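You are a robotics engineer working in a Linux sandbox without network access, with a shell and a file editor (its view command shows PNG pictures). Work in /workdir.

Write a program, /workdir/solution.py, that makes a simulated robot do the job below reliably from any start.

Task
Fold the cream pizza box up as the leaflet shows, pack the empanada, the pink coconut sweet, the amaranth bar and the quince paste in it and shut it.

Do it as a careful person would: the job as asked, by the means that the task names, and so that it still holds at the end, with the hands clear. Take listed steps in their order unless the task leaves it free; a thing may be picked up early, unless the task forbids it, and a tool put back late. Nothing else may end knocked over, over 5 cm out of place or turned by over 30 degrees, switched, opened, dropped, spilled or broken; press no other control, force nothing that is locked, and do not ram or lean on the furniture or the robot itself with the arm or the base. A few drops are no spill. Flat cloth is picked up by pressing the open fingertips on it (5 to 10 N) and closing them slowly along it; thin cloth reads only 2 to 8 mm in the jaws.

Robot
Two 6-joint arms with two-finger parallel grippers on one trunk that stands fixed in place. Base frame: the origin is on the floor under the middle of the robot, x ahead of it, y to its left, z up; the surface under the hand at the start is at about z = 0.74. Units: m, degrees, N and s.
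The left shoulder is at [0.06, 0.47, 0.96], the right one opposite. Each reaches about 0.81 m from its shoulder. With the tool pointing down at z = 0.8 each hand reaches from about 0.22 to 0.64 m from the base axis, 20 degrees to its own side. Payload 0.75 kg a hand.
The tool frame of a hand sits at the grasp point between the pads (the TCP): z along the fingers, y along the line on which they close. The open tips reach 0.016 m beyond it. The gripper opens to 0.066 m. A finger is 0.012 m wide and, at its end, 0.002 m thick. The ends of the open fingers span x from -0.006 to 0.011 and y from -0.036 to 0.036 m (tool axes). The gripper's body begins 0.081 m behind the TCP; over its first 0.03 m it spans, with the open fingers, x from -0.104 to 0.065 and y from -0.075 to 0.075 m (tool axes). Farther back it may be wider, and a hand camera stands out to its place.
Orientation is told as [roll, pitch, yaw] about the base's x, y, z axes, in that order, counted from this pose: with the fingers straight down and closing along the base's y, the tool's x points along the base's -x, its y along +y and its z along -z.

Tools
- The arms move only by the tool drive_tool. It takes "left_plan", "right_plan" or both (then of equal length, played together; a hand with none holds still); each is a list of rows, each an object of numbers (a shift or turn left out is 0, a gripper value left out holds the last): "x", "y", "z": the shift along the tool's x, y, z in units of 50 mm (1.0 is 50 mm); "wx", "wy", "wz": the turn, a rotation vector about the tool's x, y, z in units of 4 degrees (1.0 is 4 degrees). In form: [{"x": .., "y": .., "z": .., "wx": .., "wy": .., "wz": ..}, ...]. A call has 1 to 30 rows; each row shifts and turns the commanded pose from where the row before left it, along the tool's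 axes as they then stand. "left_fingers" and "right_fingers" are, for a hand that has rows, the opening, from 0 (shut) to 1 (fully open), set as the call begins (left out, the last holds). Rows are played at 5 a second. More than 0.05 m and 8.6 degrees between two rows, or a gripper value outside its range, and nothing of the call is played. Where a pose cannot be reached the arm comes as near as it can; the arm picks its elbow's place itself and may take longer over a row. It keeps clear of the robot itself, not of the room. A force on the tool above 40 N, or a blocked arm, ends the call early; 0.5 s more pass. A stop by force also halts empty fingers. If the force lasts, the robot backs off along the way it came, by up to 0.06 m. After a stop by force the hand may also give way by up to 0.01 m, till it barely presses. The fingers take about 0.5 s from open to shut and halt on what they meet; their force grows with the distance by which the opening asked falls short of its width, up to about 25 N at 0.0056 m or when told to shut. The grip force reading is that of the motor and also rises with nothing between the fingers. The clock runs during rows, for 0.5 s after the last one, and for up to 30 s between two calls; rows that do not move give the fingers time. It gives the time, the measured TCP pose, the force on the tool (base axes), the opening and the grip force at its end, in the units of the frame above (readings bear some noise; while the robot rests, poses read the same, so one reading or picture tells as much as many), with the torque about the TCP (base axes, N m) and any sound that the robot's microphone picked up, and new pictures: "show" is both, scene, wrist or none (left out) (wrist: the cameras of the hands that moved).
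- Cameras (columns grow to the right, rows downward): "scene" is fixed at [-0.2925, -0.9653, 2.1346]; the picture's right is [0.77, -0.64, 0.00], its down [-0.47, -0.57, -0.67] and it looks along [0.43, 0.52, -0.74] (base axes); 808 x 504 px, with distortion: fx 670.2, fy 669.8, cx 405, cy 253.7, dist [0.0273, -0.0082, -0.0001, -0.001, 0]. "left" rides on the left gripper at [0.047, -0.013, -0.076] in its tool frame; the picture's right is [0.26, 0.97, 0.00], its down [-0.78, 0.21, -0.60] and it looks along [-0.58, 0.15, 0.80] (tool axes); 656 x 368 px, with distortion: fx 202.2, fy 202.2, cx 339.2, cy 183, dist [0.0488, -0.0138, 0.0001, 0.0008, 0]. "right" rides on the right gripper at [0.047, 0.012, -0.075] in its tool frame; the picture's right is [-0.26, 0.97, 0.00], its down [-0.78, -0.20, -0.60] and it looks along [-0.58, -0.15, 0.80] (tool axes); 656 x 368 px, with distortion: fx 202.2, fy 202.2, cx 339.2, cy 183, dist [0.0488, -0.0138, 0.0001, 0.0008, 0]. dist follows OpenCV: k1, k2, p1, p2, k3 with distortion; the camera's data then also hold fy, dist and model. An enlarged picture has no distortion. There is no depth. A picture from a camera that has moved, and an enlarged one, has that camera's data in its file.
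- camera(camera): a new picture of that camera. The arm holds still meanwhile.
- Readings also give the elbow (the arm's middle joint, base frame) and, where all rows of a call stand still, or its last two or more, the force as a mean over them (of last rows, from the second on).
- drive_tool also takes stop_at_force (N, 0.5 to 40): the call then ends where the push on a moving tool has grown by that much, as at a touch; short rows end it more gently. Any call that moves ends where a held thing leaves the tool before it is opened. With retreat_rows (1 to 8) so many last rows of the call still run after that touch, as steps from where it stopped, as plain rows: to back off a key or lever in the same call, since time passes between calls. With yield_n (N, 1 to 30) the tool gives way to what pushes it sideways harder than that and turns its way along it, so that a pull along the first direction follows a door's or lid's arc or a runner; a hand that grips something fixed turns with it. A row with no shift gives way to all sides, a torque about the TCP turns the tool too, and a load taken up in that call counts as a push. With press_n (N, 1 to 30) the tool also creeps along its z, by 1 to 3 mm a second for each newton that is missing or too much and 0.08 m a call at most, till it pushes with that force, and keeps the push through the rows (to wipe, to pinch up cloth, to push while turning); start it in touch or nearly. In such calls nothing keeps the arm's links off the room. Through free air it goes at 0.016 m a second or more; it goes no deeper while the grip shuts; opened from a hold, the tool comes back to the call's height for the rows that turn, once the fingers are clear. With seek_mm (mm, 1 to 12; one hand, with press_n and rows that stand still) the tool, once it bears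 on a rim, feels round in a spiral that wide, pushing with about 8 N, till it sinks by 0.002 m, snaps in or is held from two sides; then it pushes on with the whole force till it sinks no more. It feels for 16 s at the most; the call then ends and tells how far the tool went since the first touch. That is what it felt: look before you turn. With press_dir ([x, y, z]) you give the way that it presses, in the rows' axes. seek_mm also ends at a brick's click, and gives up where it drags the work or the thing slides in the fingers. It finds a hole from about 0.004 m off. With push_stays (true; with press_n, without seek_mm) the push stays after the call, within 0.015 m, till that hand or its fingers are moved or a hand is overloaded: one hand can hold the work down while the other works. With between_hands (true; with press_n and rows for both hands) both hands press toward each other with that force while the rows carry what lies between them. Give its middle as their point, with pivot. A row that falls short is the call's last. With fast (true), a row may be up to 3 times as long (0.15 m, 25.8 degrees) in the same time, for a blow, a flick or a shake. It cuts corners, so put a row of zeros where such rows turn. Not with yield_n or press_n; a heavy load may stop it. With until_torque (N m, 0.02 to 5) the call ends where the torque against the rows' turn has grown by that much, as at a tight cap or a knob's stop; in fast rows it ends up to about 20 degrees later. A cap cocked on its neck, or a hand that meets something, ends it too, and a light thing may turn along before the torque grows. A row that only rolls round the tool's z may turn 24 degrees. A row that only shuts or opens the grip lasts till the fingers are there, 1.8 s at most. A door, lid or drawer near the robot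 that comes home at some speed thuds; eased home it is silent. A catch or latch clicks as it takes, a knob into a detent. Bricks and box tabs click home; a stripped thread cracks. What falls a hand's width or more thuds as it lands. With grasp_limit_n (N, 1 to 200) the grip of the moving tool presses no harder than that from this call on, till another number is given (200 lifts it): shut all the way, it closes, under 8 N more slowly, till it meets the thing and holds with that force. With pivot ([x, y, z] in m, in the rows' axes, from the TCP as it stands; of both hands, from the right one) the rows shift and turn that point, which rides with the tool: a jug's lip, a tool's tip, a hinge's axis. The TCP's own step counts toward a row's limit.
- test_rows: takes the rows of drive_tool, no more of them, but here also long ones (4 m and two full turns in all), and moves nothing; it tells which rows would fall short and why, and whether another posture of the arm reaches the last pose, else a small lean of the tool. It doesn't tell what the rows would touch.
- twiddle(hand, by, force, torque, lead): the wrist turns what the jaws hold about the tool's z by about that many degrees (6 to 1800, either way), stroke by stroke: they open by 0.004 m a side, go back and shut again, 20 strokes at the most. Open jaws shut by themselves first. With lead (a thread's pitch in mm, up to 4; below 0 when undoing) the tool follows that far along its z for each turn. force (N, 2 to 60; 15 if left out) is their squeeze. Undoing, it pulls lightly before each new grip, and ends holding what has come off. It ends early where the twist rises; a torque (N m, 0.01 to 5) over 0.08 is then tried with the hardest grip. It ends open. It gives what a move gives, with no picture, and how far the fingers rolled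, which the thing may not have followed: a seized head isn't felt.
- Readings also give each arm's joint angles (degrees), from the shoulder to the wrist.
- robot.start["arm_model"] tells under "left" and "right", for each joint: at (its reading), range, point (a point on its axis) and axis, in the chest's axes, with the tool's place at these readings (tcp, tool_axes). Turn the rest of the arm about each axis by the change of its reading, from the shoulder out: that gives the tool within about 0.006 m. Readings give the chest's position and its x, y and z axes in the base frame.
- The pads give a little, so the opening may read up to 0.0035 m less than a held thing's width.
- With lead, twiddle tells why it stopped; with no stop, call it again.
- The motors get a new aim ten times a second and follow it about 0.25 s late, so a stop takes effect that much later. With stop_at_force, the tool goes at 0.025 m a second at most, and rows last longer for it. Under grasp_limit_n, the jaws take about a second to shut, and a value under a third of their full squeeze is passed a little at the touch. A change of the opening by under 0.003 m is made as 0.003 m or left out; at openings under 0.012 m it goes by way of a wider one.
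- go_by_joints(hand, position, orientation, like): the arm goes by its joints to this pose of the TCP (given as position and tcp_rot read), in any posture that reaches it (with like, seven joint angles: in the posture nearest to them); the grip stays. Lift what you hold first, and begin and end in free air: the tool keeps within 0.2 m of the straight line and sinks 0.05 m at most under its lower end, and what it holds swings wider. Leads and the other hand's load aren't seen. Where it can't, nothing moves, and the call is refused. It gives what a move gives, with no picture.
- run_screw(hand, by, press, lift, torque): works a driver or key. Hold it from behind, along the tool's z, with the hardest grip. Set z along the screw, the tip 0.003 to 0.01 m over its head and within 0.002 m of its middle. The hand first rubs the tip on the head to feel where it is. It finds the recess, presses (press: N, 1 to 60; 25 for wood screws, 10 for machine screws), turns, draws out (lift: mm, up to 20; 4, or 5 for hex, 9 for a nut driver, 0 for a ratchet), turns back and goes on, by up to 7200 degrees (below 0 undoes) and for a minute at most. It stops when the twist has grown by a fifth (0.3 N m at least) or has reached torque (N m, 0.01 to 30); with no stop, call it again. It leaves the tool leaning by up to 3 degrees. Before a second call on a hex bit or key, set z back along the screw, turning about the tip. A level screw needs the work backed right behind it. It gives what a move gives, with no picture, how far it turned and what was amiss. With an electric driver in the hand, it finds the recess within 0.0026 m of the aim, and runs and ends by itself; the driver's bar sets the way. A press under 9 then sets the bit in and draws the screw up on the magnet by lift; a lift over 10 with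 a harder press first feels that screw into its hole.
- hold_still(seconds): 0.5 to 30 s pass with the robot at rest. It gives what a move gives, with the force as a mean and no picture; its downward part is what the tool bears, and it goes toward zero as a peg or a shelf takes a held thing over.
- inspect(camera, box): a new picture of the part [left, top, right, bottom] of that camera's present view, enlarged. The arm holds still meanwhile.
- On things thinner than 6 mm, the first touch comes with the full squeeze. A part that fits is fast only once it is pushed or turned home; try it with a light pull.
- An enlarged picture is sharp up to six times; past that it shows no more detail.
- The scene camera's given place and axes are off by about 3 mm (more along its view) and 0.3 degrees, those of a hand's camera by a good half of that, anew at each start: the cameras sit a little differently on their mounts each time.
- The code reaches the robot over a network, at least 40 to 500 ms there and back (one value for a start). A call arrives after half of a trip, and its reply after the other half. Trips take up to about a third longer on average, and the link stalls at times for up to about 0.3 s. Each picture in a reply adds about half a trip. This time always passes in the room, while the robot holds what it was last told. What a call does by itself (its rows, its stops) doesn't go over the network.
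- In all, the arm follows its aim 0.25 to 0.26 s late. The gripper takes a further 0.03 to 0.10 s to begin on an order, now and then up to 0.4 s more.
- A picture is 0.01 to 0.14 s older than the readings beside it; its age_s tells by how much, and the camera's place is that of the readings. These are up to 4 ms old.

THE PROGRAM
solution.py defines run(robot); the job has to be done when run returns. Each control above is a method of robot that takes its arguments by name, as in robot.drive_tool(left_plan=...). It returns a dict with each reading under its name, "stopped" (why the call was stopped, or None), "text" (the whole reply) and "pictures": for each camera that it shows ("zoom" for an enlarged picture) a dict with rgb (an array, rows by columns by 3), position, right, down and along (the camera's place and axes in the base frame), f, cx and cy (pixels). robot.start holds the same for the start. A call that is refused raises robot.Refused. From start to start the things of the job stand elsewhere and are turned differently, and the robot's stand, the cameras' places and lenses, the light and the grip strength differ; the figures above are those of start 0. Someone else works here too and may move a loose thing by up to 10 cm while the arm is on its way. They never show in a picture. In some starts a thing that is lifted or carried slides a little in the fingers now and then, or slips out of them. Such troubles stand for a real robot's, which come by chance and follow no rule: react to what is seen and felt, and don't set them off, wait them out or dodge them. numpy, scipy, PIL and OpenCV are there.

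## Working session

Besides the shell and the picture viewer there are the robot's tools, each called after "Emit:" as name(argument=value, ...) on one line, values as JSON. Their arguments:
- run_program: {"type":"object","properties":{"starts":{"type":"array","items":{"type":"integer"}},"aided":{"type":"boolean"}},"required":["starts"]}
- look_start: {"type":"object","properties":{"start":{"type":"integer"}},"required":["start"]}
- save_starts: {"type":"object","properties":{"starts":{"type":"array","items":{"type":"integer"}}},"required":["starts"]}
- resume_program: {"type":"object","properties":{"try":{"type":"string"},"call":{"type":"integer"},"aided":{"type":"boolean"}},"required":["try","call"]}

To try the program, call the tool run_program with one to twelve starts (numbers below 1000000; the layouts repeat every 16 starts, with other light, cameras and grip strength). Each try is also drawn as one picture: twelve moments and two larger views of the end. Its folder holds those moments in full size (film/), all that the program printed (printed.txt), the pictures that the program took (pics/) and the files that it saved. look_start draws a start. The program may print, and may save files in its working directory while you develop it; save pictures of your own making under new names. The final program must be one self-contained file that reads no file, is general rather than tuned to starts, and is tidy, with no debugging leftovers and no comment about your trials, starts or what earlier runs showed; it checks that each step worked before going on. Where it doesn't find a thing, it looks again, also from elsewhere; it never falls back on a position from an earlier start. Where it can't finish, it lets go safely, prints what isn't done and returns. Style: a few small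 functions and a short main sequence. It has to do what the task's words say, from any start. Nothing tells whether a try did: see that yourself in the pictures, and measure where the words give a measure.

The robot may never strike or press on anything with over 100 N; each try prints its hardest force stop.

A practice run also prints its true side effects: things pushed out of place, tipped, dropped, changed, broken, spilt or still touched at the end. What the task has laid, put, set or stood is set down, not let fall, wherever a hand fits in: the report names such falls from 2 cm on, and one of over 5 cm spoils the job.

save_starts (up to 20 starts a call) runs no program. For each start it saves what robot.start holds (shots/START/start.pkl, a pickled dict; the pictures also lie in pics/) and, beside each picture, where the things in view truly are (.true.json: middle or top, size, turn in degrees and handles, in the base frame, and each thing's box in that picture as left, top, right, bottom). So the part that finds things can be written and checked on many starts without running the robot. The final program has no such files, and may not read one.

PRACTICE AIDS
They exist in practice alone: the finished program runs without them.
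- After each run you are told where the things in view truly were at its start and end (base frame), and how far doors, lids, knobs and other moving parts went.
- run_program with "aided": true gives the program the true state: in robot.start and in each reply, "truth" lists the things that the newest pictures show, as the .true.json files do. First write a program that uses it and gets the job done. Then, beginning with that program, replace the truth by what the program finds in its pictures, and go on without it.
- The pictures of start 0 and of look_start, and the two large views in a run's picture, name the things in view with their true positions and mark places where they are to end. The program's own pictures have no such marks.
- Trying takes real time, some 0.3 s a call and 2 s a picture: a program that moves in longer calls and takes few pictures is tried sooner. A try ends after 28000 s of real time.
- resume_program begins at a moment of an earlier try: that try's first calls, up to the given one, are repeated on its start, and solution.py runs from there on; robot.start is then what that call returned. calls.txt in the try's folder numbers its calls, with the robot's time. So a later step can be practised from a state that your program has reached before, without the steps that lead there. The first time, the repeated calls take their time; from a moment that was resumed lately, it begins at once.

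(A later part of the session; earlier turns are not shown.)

```bash
cd /workdir && cat src/6_fold.py
```

```text
# ---------------------------------------------------------------- ways of bending card

PAD_SLOPE = 4.7
# The blank's centre of weight, and spots to drag it by: u, v, and the radius at which its friction then seems to act.
BALANCE = np.array([0, 75])
SPOTS = [(0, 118, 300), (0, 190, 280), (0, 225, 280), (0, 318, 230)] + [
    (s * u, v, radius) for s in (-1, 1) for u, v, radius in ((106, -112, 180), (106, 108, 180), (98, 232, 220))]
# Ways to take hold of a flat panel's edge: by how much the outer finger dips, and the hand leans along the crease.
BITES = [(0.3, 10), (1.3, 0), (-0.5, 0), (0.3, -10), (0.3, 0), (1.3, 10)]
# Rolling the front wall over: the hand's lean and opening, the outer tip's x and z, and the downward push.
ROLL = [(33, 45, 5, 36, 3), (18, 42, 7, 36, 6), (8, 37, 8, 33, 10), (2, 33, 8, 28, 12), (0, 28, 7, 23, 13),
        (0, 23, 5, 22, 10), (0, 20, 3.5, 22, 7), (0, 15, 3, 22, 5)]
LOCKED = {'front wall': 90, 'wall top': 88, 'inner wall': 92, 'left side': 89, 'right side': 89,
          'left front ear': 90, 'right front ear': 90}
SPRUNG = {'front wall': 48, 'wall top': 15, 'inner wall': 87, 'left side': 84, 'right side': 84,
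          'left front ear': 78, 'right front ear': 78}
SHUT = {'back wall': 88, 'lid': 92, 'flap': 86}
AJAR = {'back wall': 45, 'lid': 25, 'flap': 62}


def crease(box, name, v=None):
    """Frame on the table under a panel's crease, with x pointing outward over the flat panel."""
    _, point, out, _ = PANELS[name]
    return box.T @ pose([point[0], point[1] if v is None else v, 0], turn(Z, out))


def length(name):
    _, point, out, outline = PANELS[name]
    return 48.4 if name == 'inner wall' else ((np.array(outline) - point) @ cs(out)).max()


def face(r, angle):
    """The point (x, z) on the outer face of a raised panel, r from its crease."""
    return r * cs(angle) + 1.5 * cs(angle - 90) + [0, 1.5]


def finger(H, x, z, lean, side, half, pitch=0, y=0):
    """Tool pose with one fingertip at (x, y, z) of the crease frame H: the outer one if half, which is half
    the opening, is positive. The wrist leans outward; side is 1 for the tool's y to point outward."""
    R = turn(Y, lean) @ turn(X, pitch) @ turn(Z, -90 * side) @ DOWN
    return H @ pose(np.array([x, y, z]) - R @ (TIP + [0, side * half, 0]), R)


def sprung_back(angle):
    return 0.62 * (angle - 11)


def hold(arm, box, v, force, opening=60, lean=25, z=3):
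    """Press both fingertips on the box's middle line."""
    at = lambda above: post(box.T, 0, v, z + above, 90 * arm.side, lean)
    approach(arm, box, lambda: at(10), 120, grip=opening, limit=200)
    arm.move([at(4), at(0)], step=3)
    arm.move(at(0), push=-force * Z)
    arm.holding = arm.sent


def dragged(T, spot, target):
    """Where the box comes to lie when a spot on it is dragged to a target."""
    lever = spot[:2] - BALANCE
    for point in np.linspace(apply(T, np.r_[spot[:2], 0]), target, 5)[1:]:
        step = apply(inv(T), point) - np.r_[spot[:2], 0]
        angle = np.degrees((lever[0] * step[1] - lever[1] * step[0]) / (lever @ lever + spot[2] ** 2))
        T = T @ pose(step) @ about(np.r_[spot[:2], 0], Z, angle)
    return T


def plan_drag(arm, box, place):
    """The spot and the target of the drag that does most to bring the box to a place, within the free part
    of the table, and how much nearer that brings it."""
    def distance(T):
        shift, angle = gap(T, place)
        return 0.6 * shift + 0.5 * angle ** 2 + 3 * angle

    def excess(T):
        x, y, _ = apply(T, rim).T
        return np.array([x[y < 350].max() - 585, -140 - y.min(), y.max() - 520, 350 - apply(T, np.r_[BALANCE, 0])[0]])

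    def cost(drag):
        spot, start, target = drag
        ends, T = np.array([start, target]), dragged(box.T, spot, target)
        awkward = [np.linalg.norm((ends - arm.pivots[1])[:, :2], axis=1).max() - 590, np.abs(ends[:, 0] - 435).max() - 125,
                   *(excess(T) - allowed)]
        return distance(T) + 0.03 * np.linalg.norm(target - start) + 20 * max(0, *awkward)

    frames = box.frames()
    rim = np.array([apply(inv(box.T) @ frame, point) for frame, point in zip(frames[EDGES[0]], EDGES[1])])
    allowed, drags = np.max([excess(box.T), excess(place), np.zeros(4)], axis=0), []
    for spot in np.array(SPOTS + [(0, v * arm.side, 330) for v in (-35, 0, 25)]):
        start, end = (apply(T, np.r_[spot[:2], 0]) for T in (box.T, place))
        if frames[panel_at(spot)][2, 2] > 0.998:
            steps = [np.r_[far * cs(way), 0] for far in (15, 35, 70, 120) for way in range(0, 360, 30)]
            drags += [(spot, start, start + step) for step in steps + [end - start, (place - box.T)[:3, 3]]]
    best = min(drags, key=cost)
    return best[0], best[2], distance(box.T) - cost(best)


def bring(arm, box, place, play=(8, 4)):
    """Slide the box to a place under the shut fingertips, if it is not there."""
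    at = lambda point, z: post(on_table(*point[:2]), 0, 0, z, 90 * arm.side, 25)
    for _ in range(14):
        if (gap(box.T, place) < play).all():
            return
        spot, target, gain = plan_drag(arm, box, place)
        if gain < 2 and (gap(box.T, place) < np.add(play, (6, 3))).all():
            return
        park(arm.other)
        approach(arm, box, lambda: at(apply(box.T, np.r_[spot[:2], 0]), 13), 120, grip=0, limit=200)
        start, aim = apply(box.T, np.r_[spot[:2], 0]), target
        arm.move([at(start, 7), at(start, 3)], step=3)
        arm.move(at(start, 3), push=-18 * Z)
        offset = start - arm.T[:3, 3]
        for _ in range(2):
            arm.move(at(aim, 3), step=10, push=-18 * Z, rest=1)
            reached = np.r_[(arm.T[:3, 3] + offset)[:2], TABLE]
            aim = aim + np.clip(target - reached, -10, 10)
        box.T = dragged(box.T, spot, reached)
        arm.move(up(arm.T, 30))
        arm.move(up(arm.goal, 70), grip=66)
        inspect(arm, box)
    require((gap(box.T, place) < np.add(play, (25, 8))).all(), 'the box does not slide to its working place')


def crimp(arm, box, name, again, side, v=None):
    """Give a low panel a bend with one hand: the inner finger holds the card down, the outer one brings it up.
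    Where a flat panel has slipped from it before, it takes hold in another way."""
    start, size = np.clip(box[name], 0, 50), length(name)
    double = name == 'inner wall'
    dip, pitch = BITES[again % len(BITES)] if start < 4 else (0, 0)
    most, pitch, limit = (38, 13, 12) if double else (40, side * pitch, 12 if start < 4 else 10)
    edge, roll = face(size, start), np.interp(start, [0, 6, 35, 55], [-2.4, -2, 0, 17])
    anchor = np.array([max(edge[0] - (61 - (edge[1] - 3) * cs(roll)[1]) / cs(roll)[0], -45), 3.0])
    on_pad = max((edge - anchor) @ cs(roll + 90), 0)

    def jaws(angle):
        """The roll and the opening that keep the panel's edge at the same place on the pad."""
        d = face(size, angle) - anchor
        roll = bearing(d) - np.degrees(np.arcsin(on_pad / np.linalg.norm(d)))
        return roll, d @ cs(roll) - on_pad * np.tan(np.radians(PAD_SLOPE))

    def at(roll, opening, above=0):
        z = 3 + above + 2 * max(cs(roll)[1], 0) + 6 * abs(cs(pitch)[1])
        return finger(crease(box, name, v), anchor[0], z, dip - roll, side, -opening / 2, pitch)

    end = start
    while end < (80 if double or start > 4 else 36) and jaws(end + 2)[0] < most:
        end += 2
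    push, squeeze = -(22 if start < 15 else 19) * Z, np.interp(on_pad, [4, 15], [14, 6])
    eased = push + (end > 40) * crease(box, name)[:3, :3] @ [5.5, 0, 3.5]
    approach(arm, box, lambda: at(roll, 66, edge[1] + 10), 100, grip=66, limit=limit)
    arm.move([at(roll, 66, 10), at(roll, 66, 4), at(roll, 66)], step=6)
    arm.move(at(roll, 66), push=push)
    for angle in [start, *np.linspace(start + 1.5, end, 4)]:
        roll, opening = jaws(angle)
        arm.move(at(roll, opening - 2), rate=4, push=eased if roll > most / 2 else push, grip=opening - squeeze,
                 rest=5 * (angle < start + 2))
    caught, rest = arm.grip > 2, max(sprung_back(end), start)
    if end > 40:
        arm.move(arm.goal, push=eased, rest=8)
    for angle in np.linspace(end, rest + 6, int(np.ceil((end - rest) / 26)) + 1)[1:]:
        roll, opening = jaws(angle)
        arm.move(at(roll, opening - 1), rate=4, push=-8 * Z, grip=opening - 1)
    arm.move(at(roll, opening, 4), grip=opening + 3, rest=1)
    opening = min(opening + 10, 66)
    free = at(roll, opening, 5) @ pose([0, 0, -on_pad - 12])
    arm.move([at(roll, opening, 5), free, up(free, 30)], step=12, grip=opening)
    box.expect(name, max(rest - 10 * double, start) if caught else start, 7)
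    arm.move(pose((80 if double else -80) * crease(box, name)[:3, 0]) @ up(arm.goal, max(TABLE + 100 - arm.goal[2, 3], 0)))
    inspect(arm, box, 100)


def sweep(arm, box, name, side, end, seconds, v=None, lean=15, pitch=0):
    """Bring a raised panel over with the pad of the outer finger, while the other hand holds the box."""
    def tip(angle):
        return face(length(name), angle) - np.interp(angle, [12, 25, 50], [9, 12, 8]) * cs(max(angle, 90 - lean - PAD_SLOPE))

    at = lambda p: finger(crease(box, name, v), *p, lean, side, 22.5, pitch)
    first = lambda: np.maximum(tip(box[name]), [-99, 2.5])
    reached = lambda: bearing(np.maximum(apply(inv(crease(box, name, v)), arm.tip(side))[::2] - [0, 1.5], [-99, 0])) + 2
    approach(arm, box, lambda: at(first() + [9, 25]), grip=45)
    arm.move([at(first() + [8, 1]), at(first())], step=6)
    angles = np.arange(min(box[name] + 5, end - 15, 125), min(end - 14, 126), 5)
    arm.move([at(tip(angle)) for angle in angles], step=10)
    aim = angles[-1]
    for child, (parent, *_) in PANELS.items():
        if parent == name:
            box.expect(child, -8, 5, 5)
    for _ in range(6):
        box.expect(name, reached(), 6)
        look(arm, box)
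        if reached() > end - 2:
            break
        aim = min(aim + 0.7 * (end - reached()), end + 25)
        arm.move(at(tip(aim)), step=3)
    arm.wait(seconds)
    back = 0.55 * end - 5
    arm.move([at(tip(angle)) for angle in np.linspace(aim, back, 8)[1:]] + [at(tip(back) + [6, 25])], step=10)
    box.expect(name, sprung_back(end) + 3, 8)
    inspect(arm, box)


def turn_ear(arm, box, wall, end, r):
    """Sweep an ear inward with the tip of the outer finger, low down so that its side wall stays upright.
    The left hand does the back ears and the right hand the front ones."""
    su, sv = (-1 if wall == 'left' else 1), arm.side
    side, ear = f'{wall} side', f'{wall} {"back" if sv > 0 else "front"} ear'

    def at(angle, out=0, z=7):
        c, s = cs(angle)
        return post(box.T, su * (62.5 - r * s + 2 * c + out), sv * (89.2 + r * c + 2 * s), z, sv * 90, 20)

    splay = lambda: (r + 12) * max(-cs(box[ear])[1], 0)
    out = lambda: 47 * cs(box[side])[0] + splay() + 9
    approach(arm, box, lambda: at(0, out(), 60), grip=40)
    arm.move([at(0, out(), 25), at(0, 8 + splay())], step=12)
    arm.move([at(angle) for angle in np.linspace(0, end, 19)], step=10)
    arm.wait(4)
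    arm.move([at(angle) for angle in np.linspace(end, 60, 6)[1:]] + [at(55, 0, 65)], step=12)
    box.expect(ear, 70, 12)
    box.expect(side, doubt=4)
    arm.move(post(box.T, -su * 5, sv * 90, 90, sv * 90, 20))
    inspect(arm, box)


def nudge(arm, box, wall):
    """Push a side wall in until its ears stand on the floor of the box."""
    at = lambda out, z: post(box.T, (-1 if wall == 'left' else 1) * (63 + out), -52, z, -90, 20)
    approach(arm, box, lambda: at(22, 65), 90, grip=40)
    arm.move([at(22, 38), at(-7, 38)], step=8, rest=2)
    arm.move([at(16, 38), at(16, 70)], step=12)
    box.expect(f'{wall} side', doubt=4)


def pinch_ear(arm, box, wall, end):
    """Straddle a side wall and squeeze its back ear against it."""
    su, ear = (-1 if wall == 'left' else 1), f'{wall} back ear'

    def at(angle, opening=46, back=0, z=8):
        c, s = cs(angle)
        return post(box.T, su * (81.5 - 36 * s + 1.5 * c + opening / 2), 89.2 + 36 * c + 1.5 * s + back, z, 90, 20)

    approach(arm, box, lambda: at(box[ear], 46, 22, 62), 100, grip=46, limit=8)
    arm.move([at(box[ear], 46, 14, 30), at(box[ear], 46, 9)], step=12)
    arm.move([at(angle) for angle in np.linspace(box[ear], 115, 7)], step=10)
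    for angle in (128, 142, end):
        opening = 1.5 + cs(angle) @ [-1.5, 36]
        arm.move(at(angle, opening), step=4, grip=opening - 2, rest=1)
    arm.wait(4)
    arm.move([at(angle) for angle in np.linspace(end - 15, 75, 6)] + [at(75, 46, 10, 65)], step=12, grip=46)
    box.expect(ear, sprung_back(end), 9)
    inspect(arm, box, 100)


def curl_front(arm, box):
    """Give the front wall a first bend, then curl the inner wall back over it."""
    def tip(angle, wall=None):
        wall = wall or np.interp(angle, [30, 70, 105, 130], [16, 26, 26, 14])
        top = wall + np.interp(angle, [25, 60], [2, 11])
        edge = 49.1 * cs(wall) + 6.8 * cs(top) + face(48.4, top + angle)
        return edge - 15 * cs(max(top + angle, 78 - PAD_SLOPE))

    at = lambda p, lean=12: finger(crease(box, 'front wall'), *p, lean, -1, 20)
    approach(arm, box, lambda: at((114, 30), 33), grip=40, limit=200)
    start = box['inner wall']
    arm.move([at((110, 2.5), 33), at((66, 2.5), 33)], step=8)
    arm.move([at(face(66, angle), 33) for angle in range(8, 41, 8)], step=8, rest=5)
    arm.move([at(face(68, 14), 33), at(tip(start) + [4, -3])], step=8)
    arm.move([at(tip(angle)) for angle in np.arange(start + 5, 151, 5)], step=8)
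    arm.wait(15)
    arm.move([at(tip(angle, 11)) for angle in np.linspace(150, 90, 6)[1:]] + [at((64, 50)), at((68, 75)), at((85, 80))], step=10)
    box.expect('front wall', 11, 5)
    box.expect('wall top', 0, 2)
    box.expect('inner wall', 85, 12)
    inspect(arm, box, 120)


def roll_front(arm, box):
    """Raise the front wall, then pinch the inner wall down behind the ears. The hand keeps its hold."""
    def tip(angle):
        return face(56, angle) - np.interp(angle, [12, 25, 50, 80], [7, 12, 12, 13]) * cs(max(angle, 55))

    H = lambda: crease(box, 'front wall')
    at = lambda p, lean, y=52, opening=66: finger(H(), *p, lean, -1, opening / 2, 0, y)
    first = lambda: np.maximum(tip(box['front wall']), [0, 2])
    approach(arm, box, lambda: at(first() + [36, 40], 30, 0), 120, grip=66, limit=12)
    inward = -H()[:3, 0]
    arm.move([at(first() + [16, 0], 30, 0), at(first(), 30, 0)], step=6)
    arm.move([at(tip(angle), 30, 0) for angle in np.linspace(box['front wall'], 84, 18)[1:]], step=8, push=0.7 * inward)
    arm.wait(10)
    arm.move([at(tip(65), 30, 0), at(face(43, 42), 40, 0), at(face(43, 42), 40), at(face(34, 42), 42)], step=8)
    arm.move([at(face(34, angle), 42) for angle in (55, 68, 78, 85)], step=6, push=inward)
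    arm.move(at(face(34, 85), 42, opening=57), grip=56, push=inward)
    for rows, out in ((ROLL, 0), (ROLL[2:], 3), (ROLL[2:], 5)):
        lag = np.zeros(2)
        for lean, opening, x, z, force in rows:
            spot = np.array([x + out * (opening > 25), z])
            arm.move(at(spot + lag, lean, opening=opening), step=4, rate=3, grip=opening - 1, limit=200, push=-force * Z, rest=1)
            lag = np.clip(lag + 0.5 * (spot - apply(inv(H()), arm.tip(-1))[::2]), [-6, -9], 6)
        arm.move(at((1.5 + lag[0] / 2, 18), 0, opening=8), grip=0, push=-6 * Z, rest=6)
        if arm.width < 12:
            break
    require(arm.width < 12, 'the inner wall does not come down')
    arm.move(at((1.5 + lag[0] / 2, 14), -4, opening=8), grip=0, limit=12, push=-10 * Z, rest=3)
    for name, angle in LOCKED.items():
        box.expect(name, angle, 2)
    box.expect('wall top', 58, 5)
    box.expect('inner wall', 121, 5)


def press_front(left, right, box):
    """Press on the wall top until the tabs click into their slots, while the right hand pinches the wall."""
    at = lambda z, u=-66, v=-82: post(box.T, u, v, z, 155, 34, 55)
    left.move(up(left.goal, 70))
    approach(left, box, lambda: at(75, -70, 20), 90, grip=0, limit=200)
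    left.move(at(62), step=15)
    left.move(at(53), step=4)
    with suppress(Mishap):
        for force, helping, limit in ((12, 14, 10), (22, 0, 0), (28, 0, 0), (33, 20, 16), (35, 25, 20), (38, 0, 0), (43, 0, 0)):
            if not clicked(left):
                left.move(at(50), push=-force * Z, rest=2)
            if helping and not clicked(left):
                right.move(right.goal, grip=0, limit=limit, push=-helping * Z, rest=2)
    if clicked(left):
        left.move(at(50), push=-25 * Z)
        level_front(right, box)
    left.move(at(51), push=-8 * Z)
    left.move([at(58), at(64, -70, -40), at(80, -70, 20)], step=12)
    require(clicked(left), 'the tabs of the inner wall are not in their slots')


def level_front(arm, box):
    """Let go of the front wall and press its top down level."""
    top = pose(2.3 * box.T[:3, 1]) @ up(arm.T, TABLE + 53 - apply(arm.T, TIP)[2])
    arm.move(arm.T, rest=1)
    arm.move(arm.goal, grip=30, limit=200, rest=2)
    arm.move(up(top, 12))
    arm.move(up(top, 12), grip=0, rest=2)
    arm.move(top, step=4)
    for force in (14, 21, 26, 12):
        arm.move(up(top, -1), push=-force * Z, rest=2)
    arm.move([up(top, 12), pose(-15 * box.T[:3, 1]) @ up(top, 25)], step=12)


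def clicked(arm):
    return 'click' in arm.heard + arm.other.heard


def on_lid(wall, lid, r, out=1.5):
    """The point (v, z) that is r along the lid from its crease and out from its outer face."""
    return [86.7, 1.5] + 48.9 * cs(wall) + r * cs(wall + lid) + out * cs(wall + lid - 90)


def lift_lid(arm, box, end=62):
    """Pinch the lid's flap and lift it until the back wall keeps a bend."""
    def at(wall, r=15, out=1):
        angle = wall + np.interp(wall, [0, end], [box['flap'] + 2, min(box['flap'] - 4, 54)])
        return finger(box.T @ pose(R=turn(Z, 90)), *(on_lid(wall, 0, 163.4 + out, 0) + r * cs(angle)), 90 - angle, 1, 0)

    start = max(box['back wall'], 0)
    approach(arm, box, lambda: at(start, 55, 0), grip=36, limit=200)
    arm.move(at(start, 15, 0), step=12)
    arm.move(at(start, 15, 0), grip=0, rest=3)
    arm.move([at(wall) for wall in np.arange(start + 2, end + 1, 2)], step=15)
    arm.wait(5)
    arm.move([at(wall) for wall in np.linspace(end, 26, 8)[1:]], step=15)
    arm.move(at(26), grip=40, rest=1)
    arm.move(at(26, 65))
    box.expect('back wall', 21, 4)
    box.expect('lid', 1, 2)
    box.expect('flap', doubt=3)
    inspect(arm, box)


def behind_lid(box, u, wall, lid=0, r=None):
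    """Tool pose with the shut fingers on the outside of the lid, r from its crease."""
    lean = np.interp(wall, [50, 90], [43, 35])
    r = r or np.interp(wall + lid, [60, 90, 120], [141, 110, 80])
    v, z = on_lid(wall, lid, r, 1.5 + (163.4 - r) * np.tan(np.radians(max(104 - lean - wall - lid, 0))))
    return post(box.T, u, v + 6 * cs(lean)[0], z - 12 * cs(lean)[1], 90, lean)


def raise_lid(arm, box, u, lid=0, r=None):
    """Reach under the half-raised lid, stand the back wall up and bring the lid to an angle with it.
    A lid whose crease has gone limp is pushed close to that crease, so that the wall follows."""
    limp = box['lid'] * (box['lid'] > 20)
    start = lambda: 0.75 * (box['back wall'] + 0.7 * box['lid']) + 9 - 0.7 * limp
    at = lambda wall: behind_lid(box, u, wall, limp, limp and np.interp(wall + limp, [60, 80, 100], [141, 125, 30]))
    away = lambda v, z: pose(box.T[:3, :3] @ [0, v, z]) @ at(start() - 3)
    approach(arm, box, lambda: away(60, 20), 210, grip=0, limit=200)
    arm.move([away(40, 0), away(0, 0)], step=12)
    arm.move([at(wall) for wall in np.arange(start(), 91, 2)], step=15)
    arm.move([behind_lid(box, u, 90, angle, 30 if limp else r) for angle in np.arange(min(limp + 3, lid), lid + 1, 3)], step=15)


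def prop_lid(arm, box):
    """Bend the back wall so far that the lid stays half open."""
    raise_lid(arm, box, 0, 21, 110)
    arm.wait(15)
    path = [behind_lid(box, 0, wall) for wall in range(90, 47, -6)]
    arm.move(path + [pose(40 * box.T[:3, 1]) @ path[-1]], step=15)
    box.expect('back wall', 43, 5)
    box.expect('lid', 6, 4)
    inspect(arm, box, 210)


def swing_lid(left, right, box):
    """Bring the lid over until its flap hangs above the front wall."""
    hold(right, box, -82, 15, lean=38, z=50)
    raise_lid(left, box, 20, 60)
    left.move(behind_lid(box, 20, 90, 63), step=15)
    right.move([right.T @ pose([0, 0, -20]), pose(-60 * box.T[:3, 1]) @ right.T @ pose([0, 0, -30])])
    left.move([behind_lid(box, 20, 90, lid) for lid in (66, 69)], step=15)
    box.expect('back wall', 90, 1.5)
    box.expect('lid', 66, 3)


def tuck_lid(left, right, box):
    """Straddle the lid's front corner, squeeze the flap in behind the front wall and press the lid home."""
    def corner(lid, fold, above=0, opening=None, shift=(0, 0)):
        """The pose and the opening with one tip on the lid and the other on the face of the flap."""
        top = on_lid(90, lid, 128.4, 1.5 + above)
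        d = top - (on_lid(90, lid, 163.4, 0) + 27 * cs(90 + lid + fold) + 1.5 * cs(lid + fold))
        opening = opening or np.linalg.norm(d)
        v, z = top + shift
        return finger(box.T @ pose(R=turn(Z, -90)), -v, z + 1, bearing(d), -1, -opening / 2), opening

    behind = lambda v, z: post(box.T, 0, v + 5.4, z, 90, 25)
    on_box = lambda T, point: apply(inv(box.T) @ T, point)[1:]
    approach(right, box, lambda: corner(68, box['flap'] + 28, 14, 66)[0], 180, grip=66, limit=200)
    flap, shift = box['flap'], np.zeros(2)
    right.move(corner(72, flap + 20, 0, 66)[0], step=5)
    left.move([up(left.goal, 20), behind(110, 75), behind(102, 22)], grip=60)
    left.move(behind(87.5, 22), step=4)
    right.move(corner(72, flap - 12, 0, 66)[0], step=5)
    for fold in [*np.linspace(flap, 108, 6), 108, 108]:
        T, opening = corner(72, fold, shift=shift)
        right.move(T, step=4, grip=opening, rest=1)
        slid = max(on_box(left.T, TIP + 6 * X)[0] - 88.2, 0)
        miss = on_box(corner(72, fold)[0], TIP) + [slid, 0] - on_box(right.T, TIP)
        shift = np.clip(shift + [0.7, 0.4] * miss, [-25, -5], [25, 5])
    right.move(corner(79, 103, shift=shift)[0], step=4, rest=1)
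    right.move(corner(79, 72, 0, 52, shift * [0.5, 1])[0], step=4, grip=52)
    right.move(corner(80, 72, 0, 66, shift * [0, 1])[0], step=4, grip=66)
    right.move(corner(91, 62, 0, 66)[0], step=4, push=-6 * Z, rest=2)
    left.move([behind(105, 22), behind(120, 120)])
```

```bash
cd /workdir && cat src/8_main.py && cat tr.sh && ./tr.sh 107_start145 'crimp:SR' | head -80
```

```text
# ---------------------------------------------------------------- the steps

SIDES_PLACE, FRONT_PLACE, ROLL_PLACE, LID_PLACE = on_table(400, 125), on_table(385, 45), on_table(385, 20), on_table(395, -45)


def bend(box, name, least, action, tries=3):
    """Work on a panel until it is seen to stand at the least angle; action is told how often it has failed."""
    for failures in range(tries):
        if box[name] >= least:
            return
        box.working = [name]
        action(failures)
    require(box[name] >= least, f'the {name} does not stay folded')


def start_folds(arm, box, place, panels):
    """Give flat panels their first bend, with the box at its place before and after."""
    def action(again):
        bring(arm, box, place, (18, 6))
        crimp(arm, box, name, again, side, v)

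    bring(arm, box, place)
    park(arm.other)
    for name, side, v in panels:
        bend(box, name, 8, action, 7)
    bring(arm, box, place, (13, 4))


def calibrate_left(left, right, box):
    park(right)
    calibrate(left, box, 30, 4)
    bring(left, box, SIDES_PLACE, (25, 8))
    calibrate(left, box, 30)


def calibrate_right(left, right, box):
    bring(left, box, SIDES_PLACE)
    park(left)
    calibrate(right, box, 0.7)
    right.calibrated, before = False, box.copy()
    require(look(left, box) and gap(box.T, before.T)[0] < 6, 'the blank has been moved')
    right.calibrated = True
    box.adopt(before)


def fold_sides(left, right, box):
    start_folds(left, box, SIDES_PLACE, [('right side', 1, 55), ('left side', -1, 30)])
    left.travel(post(box.T, -20, 130, 100, 90, 10, -90))
    hold(right, box, -65, 22)
    bend(box, 'left side', 74, lambda again: sweep(left, box, 'left side', -1, 139 + 4 * again, 25, 58, 8, 8))
    bend(box, 'right side', 74, lambda again: sweep(left, box, 'right side', 1, 139 + 4 * again, 25, 60, 15, -17))
    for wall in ('left', 'right'):
        bend(box, f'{wall} back ear', 50, lambda _: turn_ear(left, box, wall, 135, 38))


def fold_front_ears(left, right, box):
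    bring(left, box, FRONT_PLACE)
    hold(left, box, 42, 15)
    for wall in ('left', 'right'):
        box.expect(f'{wall} back ear', 68, 6)
    bend(box, 'inner wall', 22, lambda again: crimp(right, box, 'inner wall', again, -1), 7)
    for wall in ('left', 'right'):
        bend(box, f'{wall} front ear', 68, lambda again: turn_ear(right, box, wall, 135 + 5 * again, 42))
        nudge(right, box, wall)
    hold(left, box, 42, 24, 24)
    bend(box, 'inner wall', 68, lambda _: curl_front(right, box))


def fold_front(left, right, box):
    if clicked(left):
        return
    bring(left, box, ROLL_PLACE)
    hold(left, box, 42, 24, 24)
    try:
        roll_front(right, box)
        press_front(left, right, box)
    finally:
        for name, angle in (LOCKED if clicked(left) else SPRUNG).items():
            box.expect(name, angle, *((0.7, 0) if clicked(left) else (6, 2)))


def fold_back_ears(left, right, box):
    bring(left, box, ROLL_PLACE, (20, 6))
    left.travel(post(box.T, -40, 160, 100, 90, 20), 90)
    hold(right, box, -8, 20, lean=32)
    for wall in ('left', 'right'):
        bend(box, f'{wall} back ear', 82, lambda again: pinch_ear(left, box, wall, 150 + 5 * again))


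def fold_lid_panels(left, right, box):
    start_folds(left, box, LID_PLACE, [('right wing', 1, 240), ('flap', 1, None), ('left wing', -1, 240)])
    left.travel(post(box.T, 0, 300, 100, 90, 10))
    hold(right, box, 146, 27, 66, 33)
    bend(box, 'left wing', 89, lambda again: sweep(left, box, 'left wing', 1, 155 + 5 * again, 5, 248, 8, 4))
    bend(box, 'right wing', 89, lambda again: sweep(left, box, 'right wing', -1, 149 + 5 * again, 5, 245, 15, -15))
    bend(box, 'flap', 48, lambda again: sweep(left, box, 'flap', 1, 104 + 5 * again, 10))
    left.travel(post(box.T, 0, 300, 100, 90, 10))


def open_lid(left, right, box):
    if box['back wall'] < 5:
        bring(left, box, LID_PLACE, (18, 6))
        left.travel(post(box.T, 0, 300, 100, 90, 10))
    hold(right, box, 10, 15, lean=28)
    bend(box, 'back wall', 14, lambda _: lift_lid(left, box))
    bend(box, 'back wall', 35, lambda _: prop_lid(left, box))
    inspect(right, box)


def pack(left, right, box):
    park(left)
    right.travel(post(box.T, 0, -70, 150, -90, 18, 90), grip=66)
    inspect(right, box)
    if not box.contents:
        bring(right, box, LID_PLACE, (30, 10))
    for food in FOODS:
        if food.name not in box.contents:
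            pack_one(right, box, food)
    for food in missing(right, box, FOODS):
        pack_one(right, box, food)


def check_lid(arm, box):
    """Take the hand off the lid and see that it stays down and hides the food."""
    arm.move(up(arm.T, 120), step=12)
    for name, angle in SHUT.items():
        box.expect(name, angle, 4)
    arm.wait(10)
    inspect(arm, box)
    view = arm.view()
    hidden = sum(not packed(view, box, food) for food in FOODS) > 2
    require(hidden and box['back wall'] > 82 and box['back wall'] + box['lid'] > 175, 'the lid does not stay shut')


def shut(left, right, box):
    box.working = ['back wall', 'lid']
    try:
        if box['back wall'] + box['lid'] < 150:
            swing_lid(left, right, box)
            tuck_lid(left, right, box)
        else:
            hold(right, box, -45, 8, z=52)
        check_lid(right, box)
    except Mishap:
        for name, angle in AJAR.items():
            box.expect(name, angle, 1, 0.5)
        raise


STEPS = [(calibrate_left, 'bringing the blank within reach'), (calibrate_right, 'calibrating both arms'),
         (fold_sides, 'the side walls and back ears'), (fold_front_ears, 'the front ears'), (fold_front, 'the front wall'),
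         (fold_back_ears, 'squaring the back ears'), (fold_lid_panels, 'the wings and the flap'), (open_lid, 'the back wall'),
         (pack, 'packing'), (shut, 'shutting the lid')]


def withdraw(left, right):
    """Let go, draw both hands back along their fingers and park them."""
    for arm in (left, right):
        with suppress(Mishap):
            arm.move(arm.T, grip=arm.width + 20, limit=200, rest=2)
            arm.move(arm.T @ pose([0, 0, -50]), step=10)
    for arm in (left, right):
        with suppress(Mishap):
            park(arm)


def attempt(step, left, right, box):
    """Do a step; after a mishap let go, look afresh and try again."""
    for failures in range(4):
        try:
            if failures and step is not calibrate_left:
                find(left, box)
            step(left, right, box)
            return True
        except (Mishap, np.linalg.LinAlgError) as mishap:
            print(f'{step.__name__}: {mishap}')
            withdraw(left, right)
    return False


def run(robot):
    left, right = Arm(robot, 'left'), Arm(robot, 'right')
    left.other, right.other = right, left
    box = Box(on_table(430, 100))
    for done, (step, _) in enumerate(STEPS):
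        if not attempt(step, left, right, box):
            return print('Not done: ' + '; '.join(words for _, words in STEPS[done:]))
    withdraw(left, right)
    print('The box is folded, packed and shut.')


#!/bin/bash
# tr.sh RUNDIR regex
grep -E "$2" /workdir/runs/$1/trace.txt | awk '!/ lJ | rJ /' | sed -E 's/^ *[0-9.]+ [a-z_]+//; s/stopped in row.*/STOP/; s/ \|F\|[0-9]+\// H/' | cut -c1-140
:SR:750 l18 +[134,56,83.7] -[69,56,87.0] w65.7 g0 F[-19,13,-1] H9  
:SR:754 l3 +[134,58,9.7] -[68,58,13.2] w65.7 g0 F[-8,5,4] H8  
:SR:925 l3 +[134,57,1.2] -[69,57,4.6] w65.5 g0 F[-9,6,7] H7  
:SR:926 l1 +[135,57,0.9] -[70,56,3.8] w64.8 g0 F[9,-7,24] H8  
:SR:929 l6 +[129,57,1.0] -[70,56,3.4] w59.3 g10 F[19,-11,17] H7  box399,119,-0 
:SR:929 l6 +[130,57,2.0] -[70,56,3.6] w59.3 g10 F[20,-11,16] H5 SR1 
:SR:929 l3 +[129,57,10.6] -[70,56,3.6] w58.7 g9 F[20,-11,16] H6 SR11 box397,119,-0 
:SR:929 l3 +[115,57,16.1] -[71,57,3.8] w46.2 g0 F[11,-8,18] H5 SR0 box395,119,-0 
:SR:929 l3 +[112,57,23.2] -[70,56,4.1] w45.6 g0 F[11,-8,18] H6  
:SR:936 l3 +[128,55,18.7] -[71,55,4.2] w58.5 g0 F[-14,12,6] H5  box395,117,-0 
:SR:937 l2 +[131,54,24.7] -[71,55,9.4] w62.5 g0 F[-3,2,-6] H5  
:SR:940 l5 +[134,53,66.4] -[71,54,50.2] w65.5 g0 F[-2,2,-7] H5  
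:SR:942 l4 +[54,51,91.9] -[-10,52,75.4] w65.5 g0 F[9,-10,-4] H4  
:SR:761 l1 +[52,51,91.7] -[-11,52,75.3] w65.5 g0 F[8,-8,-5] H4  
:SR:750 l7 +[134,54,80.9] -[69,54,84.9] w65.5 g0 F[-18,10,0] H4  
:SR:754 l3 +[135,53,11.2] -[69,53,15.3] w65.5 g0 F[4,-2,4] H4  
:SR:925 l3 +[134,53,-0.0] -[69,53,4.2] w65.5 g0 F[-3,3,6] H3  
:SR:926 l1 +[134,53,-0.4] -[69,53,3.6] w65.2 g0 F[9,-6,24] H3  
:SR:929 l6 +[129,54,0.0] -[78,55,2.8] w51.1 g9 F[17,-10,14] H4  box391,118,0 
:SR:929 l6 +[129,54,0.8] -[80,55,2.9] w49.6 g8 F[15,-8,14] H3  box390,118,1 
:SR:929 l3 +[129,54,8.2] -[80,55,3.0] w49.2 g7 F[19,-11,15] H3 SR10 box388,118,1 
:SR:929 l3 +[124,54,14.6] -[81,55,3.2] w45.0 g0 F[14,-9,18] H3 SR0 box385,119,2 
:SR:929 l3 +[121,54,21.5] -[81,55,3.5] w44.5 g0 F[14,-11,15] H2  
:SR:936 l3 +[138,52,17.0] -[81,54,3.2] w59.5 g0 F[-13,11,7] H3  box383,116,1 
:SR:937 l2 +[142,52,21.2] -[81,53,7.0] w62.5 g0 F[-2,1,-7] H3  
:SR:940 l5 +[143,51,65.1] -[79,52,50.2] w65.9 g0 F[-2,2,-7] H2  
:SR:942 l4 +[64,54,90.0] -[-0,55,75.0] w65.9 g0 F[12,-10,-3] H3  
:SR:761 l1 +[63,54,89.9] -[-1,56,74.9] w65.9 g0 F[11,-10,-3] H3  
:SR:750 l6 +[135,54,81.9] -[69,54,84.0] w65.9 g0 F[-16,10,0] H2  
:SR:754 l3 +[136,53,11.2] -[70,54,13.3] w65.9 g0 F[4,-3,3] H2  
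:SR:925 l3 +[136,53,1.3] -[70,54,3.4] w65.9 g0 F[4,-2,3] H2  
:SR:926 l1 +[136,53,0.7] -[70,54,2.8] w65.7 g0 F[14,-10,22] H1  
:SR:929 l6 +[129,54,0.7] -[70,54,2.8] w59.5 g10 F[18,-12,16] H2  
:SR:929 l6 +[130,54,1.9] -[70,54,2.9] w59.3 g10 F[16,-11,16] H2 SR2 box381,117,1 
:SR:929 l3 +[128,54,11.3] -[70,54,3.3] w58.5 g10 F[8,-5,15] H2 SR12 box379,118,2 
:SR:929 l3 +[115,54,15.8] -[70,54,3.0] w46.2 g0 F[9,-8,18] H2 SR2 
:SR:929 l3 +[112,54,23.3] -[70,54,3.4] w46.0 g0 F[5,-8,20] H1  
:SR:936 l3 +[128,52,18.7] -[71,54,3.5] w58.7 g0 F[-11,8,6] H1  
:SR:937 l2 +[131,52,22.8] -[71,53,6.7] w62.9 g0 F[-1,-1,-7] H2  
:SR:940 l5 +[133,52,65.8] -[69,52,48.8] w65.7 g0 F[-2,2,-7] H2  
:SR:942 l4 +[57,52,93.2] -[-7,53,75.9] w65.7 g0 F[10,-9,-5] H2  
:SR:761 l1 +[56,52,92.9] -[-8,53,75.7] w65.7 g0 F[9,-9,-5] H1  
```

```bash
cd /workdir && cat src/2_arm.py src/1_base.py; rm -rf runs/100_*/data; du -sh .
```

```text
# ---------------------------------------------------------------- arms

class Arm:
    """One arm, with its calibration. Poses are where the tool truly is, not where it is read."""

    FRICTION = np.array([0.14, 0.47, 0.47, 0.14, 0.24, 0.15])
    FRICTION_PER_NM = np.array([0, 0.085, 0, 0, 0, 0])
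    SAG = np.array([0, -0.1, -0.1, 0, 0, 0])
    SAG_PER_NM = np.array([0, -0.17, -0.05, -0.3, -0.1, 0])
    GIVE_PER_NM = np.array([0.6, 0.23, 0.25, 1.5, 1.0, 1.5])

    def __init__(self, robot, hand):
        self.robot, self.hand, self.other = robot, hand, None
        self.side = 1 if hand == 'left' else -1
        model, chest = robot.start['arm_model'][hand], np.array(robot.start['chest position'])
        self.used = [i for i, (low, high) in enumerate(model['range']) if high > low]
        self.q0, self.axes = np.array(model['at'])[self.used], unit(np.array(model['axis'])[self.used])
        self.low, self.high = np.array(model['range'])[self.used].T
        self.pivots = 1000 * (np.array(model['point'])[self.used] + chest)
        self.tool = pose(1000 * (model['tcp'] + chest), Rotation.from_matrix(np.array(model['tool_axes']).T).as_matrix())
        self.offsets, self.base, self.mount, self.calibrated = np.zeros(6), np.eye(4), np.eye(4), False
        self.gains = np.ones(3)
        self.read(robot.start)
        self.aim, self.sent, self.holding, self.way, self.heard = self.q, None, False, np.zeros(6), ''

    def chain(self, q):
        """The tool's pose, and each joint's place and axis."""
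        T, pivots, axes = np.eye(4), [], []
        for pivot, axis, angle in zip(self.pivots, self.axes, q - self.q0):
            pivots.append(apply(T, pivot))
            axes.append(T[:3, :3] @ axis)
            T = T @ about(pivot, axis, angle)
        return T @ self.tool, np.array(pivots), np.array(axes)

    def fk(self, q):
        return self.chain(q)[0]

    def jacobian(self, q):
        T, pivots, axes = self.chain(q)
        return T, np.vstack([np.cross(axes, T[:3, 3] - pivots).T / 1000, axes.T])

    def ik(self, goal, q):
        for _ in range(40):
            T, J = self.jacobian(q)
            error = np.r_[(goal[:3, 3] - T[:3, 3]) / 1000, np.radians(rotation(goal[:3, :3] @ T[:3, :3].T))]
            if np.abs(error).max() < 1e-6:
                break
            step = np.degrees(np.linalg.solve(J.T @ J + 1e-6 * np.eye(6), J.T @ error))
            q = np.clip(q + step * min(1, 17 / np.abs(step).max()), self.low, self.high)
        return q

    def true(self, q):
        return self.base @ self.fk(q + self.offsets)

    def joints(self, T, near=None):
        """Joint readings for a pose, by default in the usual elbow-up posture."""
        if near is None:
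            toward = bearing(T[:2, 3] - self.pivots[1, :2])
            spin = (self.side * (heading(-T) - toward) + 180) % 360 - 180
            near = np.array([-self.side * toward, 30, 70, 0, 80, spin])
        q = self.ik(inv(self.base) @ T, near + self.offsets) - self.offsets
        require(gap(self.true(q), T)[0] < 1, f'the {self.hand} hand cannot reach there')
        return q

    @property
    def T(self):
        return self.true(self.q)

    @property
    def goal(self):
        return self.true(self.aim)

    def tip(self, finger):
        """Where the tip of the finger on the tool's +y (1) or -y (-1) side is."""
        return apply(self.T, TIP + [0, finger * self.width / 2, 0])

    def read(self, reply):
        get = lambda name: np.array(reply[f'{self.hand}_{name}'])
        T = pose(1000 * get('position'), Rotation.from_euler('xyz', get('tcp_rot'), degrees=True).as_matrix() @ DOWN)
        self.q = self.ik(T, get('joint angles')[self.used])
        self.width, self.grip = 1000 * float(get('grip_width')), float(get('grasp_force'))
        self.force = np.linalg.norm(get('ft_force'))

    def call(self, control, **arguments):
        """Use one of the robot's controls; tell why it was stopped, if it was. A stop resets both hands' commands."""
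        try:
            reply = getattr(self.robot, control)(**arguments)
        except self.robot.Refused as refusal:
            self.sent = None
            raise Mishap(f'a move of the {self.hand} hand was refused') from refusal
        self.read(reply)
        self.other.read(reply)
        self.heard += ' '.join(re.findall('heard.*', reply['text']))
        stopped = reply['stopped'] or ''.join(re.findall('out of reach', reply['text']))
        if stopped:
            self.sent = self.other.sent = None
        return stopped

    def send(self, T):
        """Set the commanded pose outright."""
        like = np.zeros(7)
        like[self.used] = self.ik(T, self.q)
        angles = Rotation.from_matrix(T[:3, :3] @ DOWN).as_euler('xyz', degrees=True)
        self.sent = None
        for _ in range(4):
            if not self.call('go_by_joints', hand=self.hand, position=(T[:3, 3] / 1000).tolist(),
                             orientation=angles.tolist(), like=like.tolist()):
                self.sent = T
                return
        raise Mishap(f'the {self.hand} hand is blocked')

    def torques(self, q):
        """What the arm's own weight asks of each joint, in N m."""
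        T, pivots, axes = self.chain(q)
        centres = np.vstack([(pivots[1:5] + pivots[2:]) / 2, apply(T, [-15, 0, -110])])
        weights = np.outer([0.8, 0.4, 0.4, 0.2, 0.7], -9.81 * Z)
        return np.array([np.cross(centres - pivots[j], weights)[max(j - 1, 0):].sum(0) @ axes[j] for j in range(6)]) / 1000

    def lead(self, q, push):
        """The command that brings the soft joints to q, pushing with a force there."""
        self.way = np.clip(self.way + (q - self.aim) / 0.06, -1, 1)
        self.aim, torques = q, self.torques(q)
        ahead = self.way * (self.FRICTION + self.FRICTION_PER_NM * np.abs(torques))
        if push is not None:
            J = self.jacobian(q)[1]
            upward = np.linalg.lstsq(J.T, ahead / self.GIVE_PER_NM, rcond=None)[0][2]
            ahead = ahead + self.GIVE_PER_NM * (J[:3].T @ (push - 0.6 * upward * Z))
        return self.fk(q + ahead + self.SAG + self.SAG_PER_NM * torques)

    def move(self, path, step=25, rate=6, grip=None, limit=None, push=None, rest=0):
        """Pass through the poses in rows of at most step mm and rate degrees, then rest for some rows."""
        if self.sent is None:
            self.aim, self.way = self.q, np.zeros(6)
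            self.send(self.lead(self.q, None))
        last, aim, joints = self.goal, self.aim, []
        for goal in path if isinstance(path, list) else [path]:
            count = max(1, int(np.ceil((gap(last, goal) / [step, rate]).max() - 1e-6)))
            for i in range(count):
                aim = self.joints(blend(last, goal, (i + 1) / count), aim)
                joints.append(aim)
            last = goal
        commands = [self.sent]
        for q in joints:
            start, T = commands[-1], self.lead(q, push)
            count = int(np.ceil(max(1, *gap(start, T) / [48, 8.3])))
            commands += [blend(start, T, (i + 1) / count) for i in range(count)]
        options = {} if grip is None else {f'{self.hand}_fingers': float(np.clip(grip / 66, 0, 1))}
        if limit is not None:
            options['grasp_limit_n'] = limit
        self.play(commands[1:] + commands[-1:] * rest, options)
        if self.other.sent is self.other.holding and self.other.force < 5:
            self.sent = self.other.sent = None
            raise Mishap(f'the {self.other.hand} hand has lost its hold')

    def play(self, commands, options):
        while commands:
            batch = commands[:30]
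            steps = [untwist(inv(A) @ B) / [50, 50, 50, 4, 4, 4] for A, B in zip([self.sent] + batch, batch)]
            rows = [dict(zip(('x', 'y', 'z', 'wx', 'wy', 'wz'), step.tolist())) for step in steps]
            others = self.other.sent
            stopped = self.call('drive_tool', **{f'{self.hand}_plan': rows}, **options)
            require(not stopped or 'left the tool' in stopped, f'the {self.hand} hand was stopped')
            self.sent = batch[-1]
            if stopped:
                row = re.search(r'row (\d+)', stopped)
                batch = batch[:max(int(row[1]), 1)] if row else batch
                if others is not None:
                    self.other.send(others)
                self.send(batch[-1])
            commands = commands[len(batch):]

    def travel(self, T, height=120, **options):
        """Rise till the tool is that high over the table, cross over and come down to T."""
        if gap(self.T, self.goal)[0] > 12:
            self.sent, self.aim = None, self.q
        start, end = (up(P, max(TABLE + height - P[2, 3], 0)) for P in (self.goal, T))
        first = self.joints(start, self.aim)
        last = self.joints(end)
        if start[2, 3] > self.goal[2, 3] + 1 and options:
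            self.move(start)
        count = int(np.ceil(max(np.abs(last - first).max() / 10, 1)))
        self.move([self.true(q) for q in np.linspace(first, last, count + 1)] + [T], step=30, rate=7, **options)

    def wait(self, seconds):
        require(not self.call('hold_still', seconds=seconds), 'a hand is pressing too hard')

    def view(self):
        picture = self.robot.camera(camera=self.hand)['pictures'][self.hand]
        return View(picture, self.gains, self.T @ inv(self.fk(self.q)), self.mount)


"""Fold the pizza box as its leaflet shows, pack the four sweets in it and shut it.

Lengths are in mm and angles in degrees. A place on the box is (u, v, z): u across it, v from the
front wall toward the lid, z up from the table. The hand cameras first calibrate the arms on the flat
blank and then follow the box and its creases with a model of its panels.
"""
import re
from collections import namedtuple
from contextlib import suppress
from copy import deepcopy
from itertools import product

import cv2
import numpy as np
from scipy.optimize import least_squares
from scipy.spatial.transform import Rotation

X, Y, Z = np.eye(3)
DOWN = np.diag([-1.0, 1.0, -1.0])
TIP = np.array([3.0, 0.0, 16.0])
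TABLE = 740.0


class Mishap(Exception):
    """A step did not work out."""


def require(condition, otherwise):
    if not condition:
        raise Mishap(otherwise)


# ---------------------------------------------------------------- poses

def pose(p=(0, 0, 0), R=np.eye(3)):
    T = np.eye(4)
    T[:3, :3], T[:3, 3] = R, p
    return T


def turn(axis, angle=1.0):
    return cv2.Rodrigues(np.radians(np.asarray(axis, float) * angle))[0]


def about(point, axis, angle):
    R = turn(axis, angle)
    return pose(point - R @ point, R)


def rotation(R):
    return np.degrees(Rotation.from_matrix(R).as_rotvec())


def twist(x):
    return pose(x[:3], turn(x[3:6]))


def untwist(T):
    return np.r_[T[:3, 3], rotation(T[:3, :3])]


def inv(T):
    return pose(-T[:3, :3].T @ T[:3, 3], T[:3, :3].T)


def apply(T, points):
    return np.asarray(points) @ T[:3, :3].T + T[:3, 3]


def blend(A, B, share):
    return A @ twist(share * untwist(inv(A) @ B))


def gap(A, B):
    """Distance and angle between two poses."""
    return np.linalg.norm(untwist(inv(A) @ B).reshape(2, 3), axis=1)


def up(T, height):
    return pose([0, 0, height]) @ T


def on_table(x, y, yaw=0.0):
    return pose([x, y, TABLE], turn(Z, yaw))


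def heading(T):
    return np.degrees(np.arctan2(T[1, 0], T[0, 0]))


def cs(angle):
    return np.array([np.cos(np.radians(angle)), np.sin(np.radians(angle))])


def bearing(d):
    return np.degrees(np.arctan2(d[1], d[0]))


def unit(v):
    return v / np.maximum(np.linalg.norm(v, axis=-1, keepdims=True), 1e-9)


9.8G	.
```

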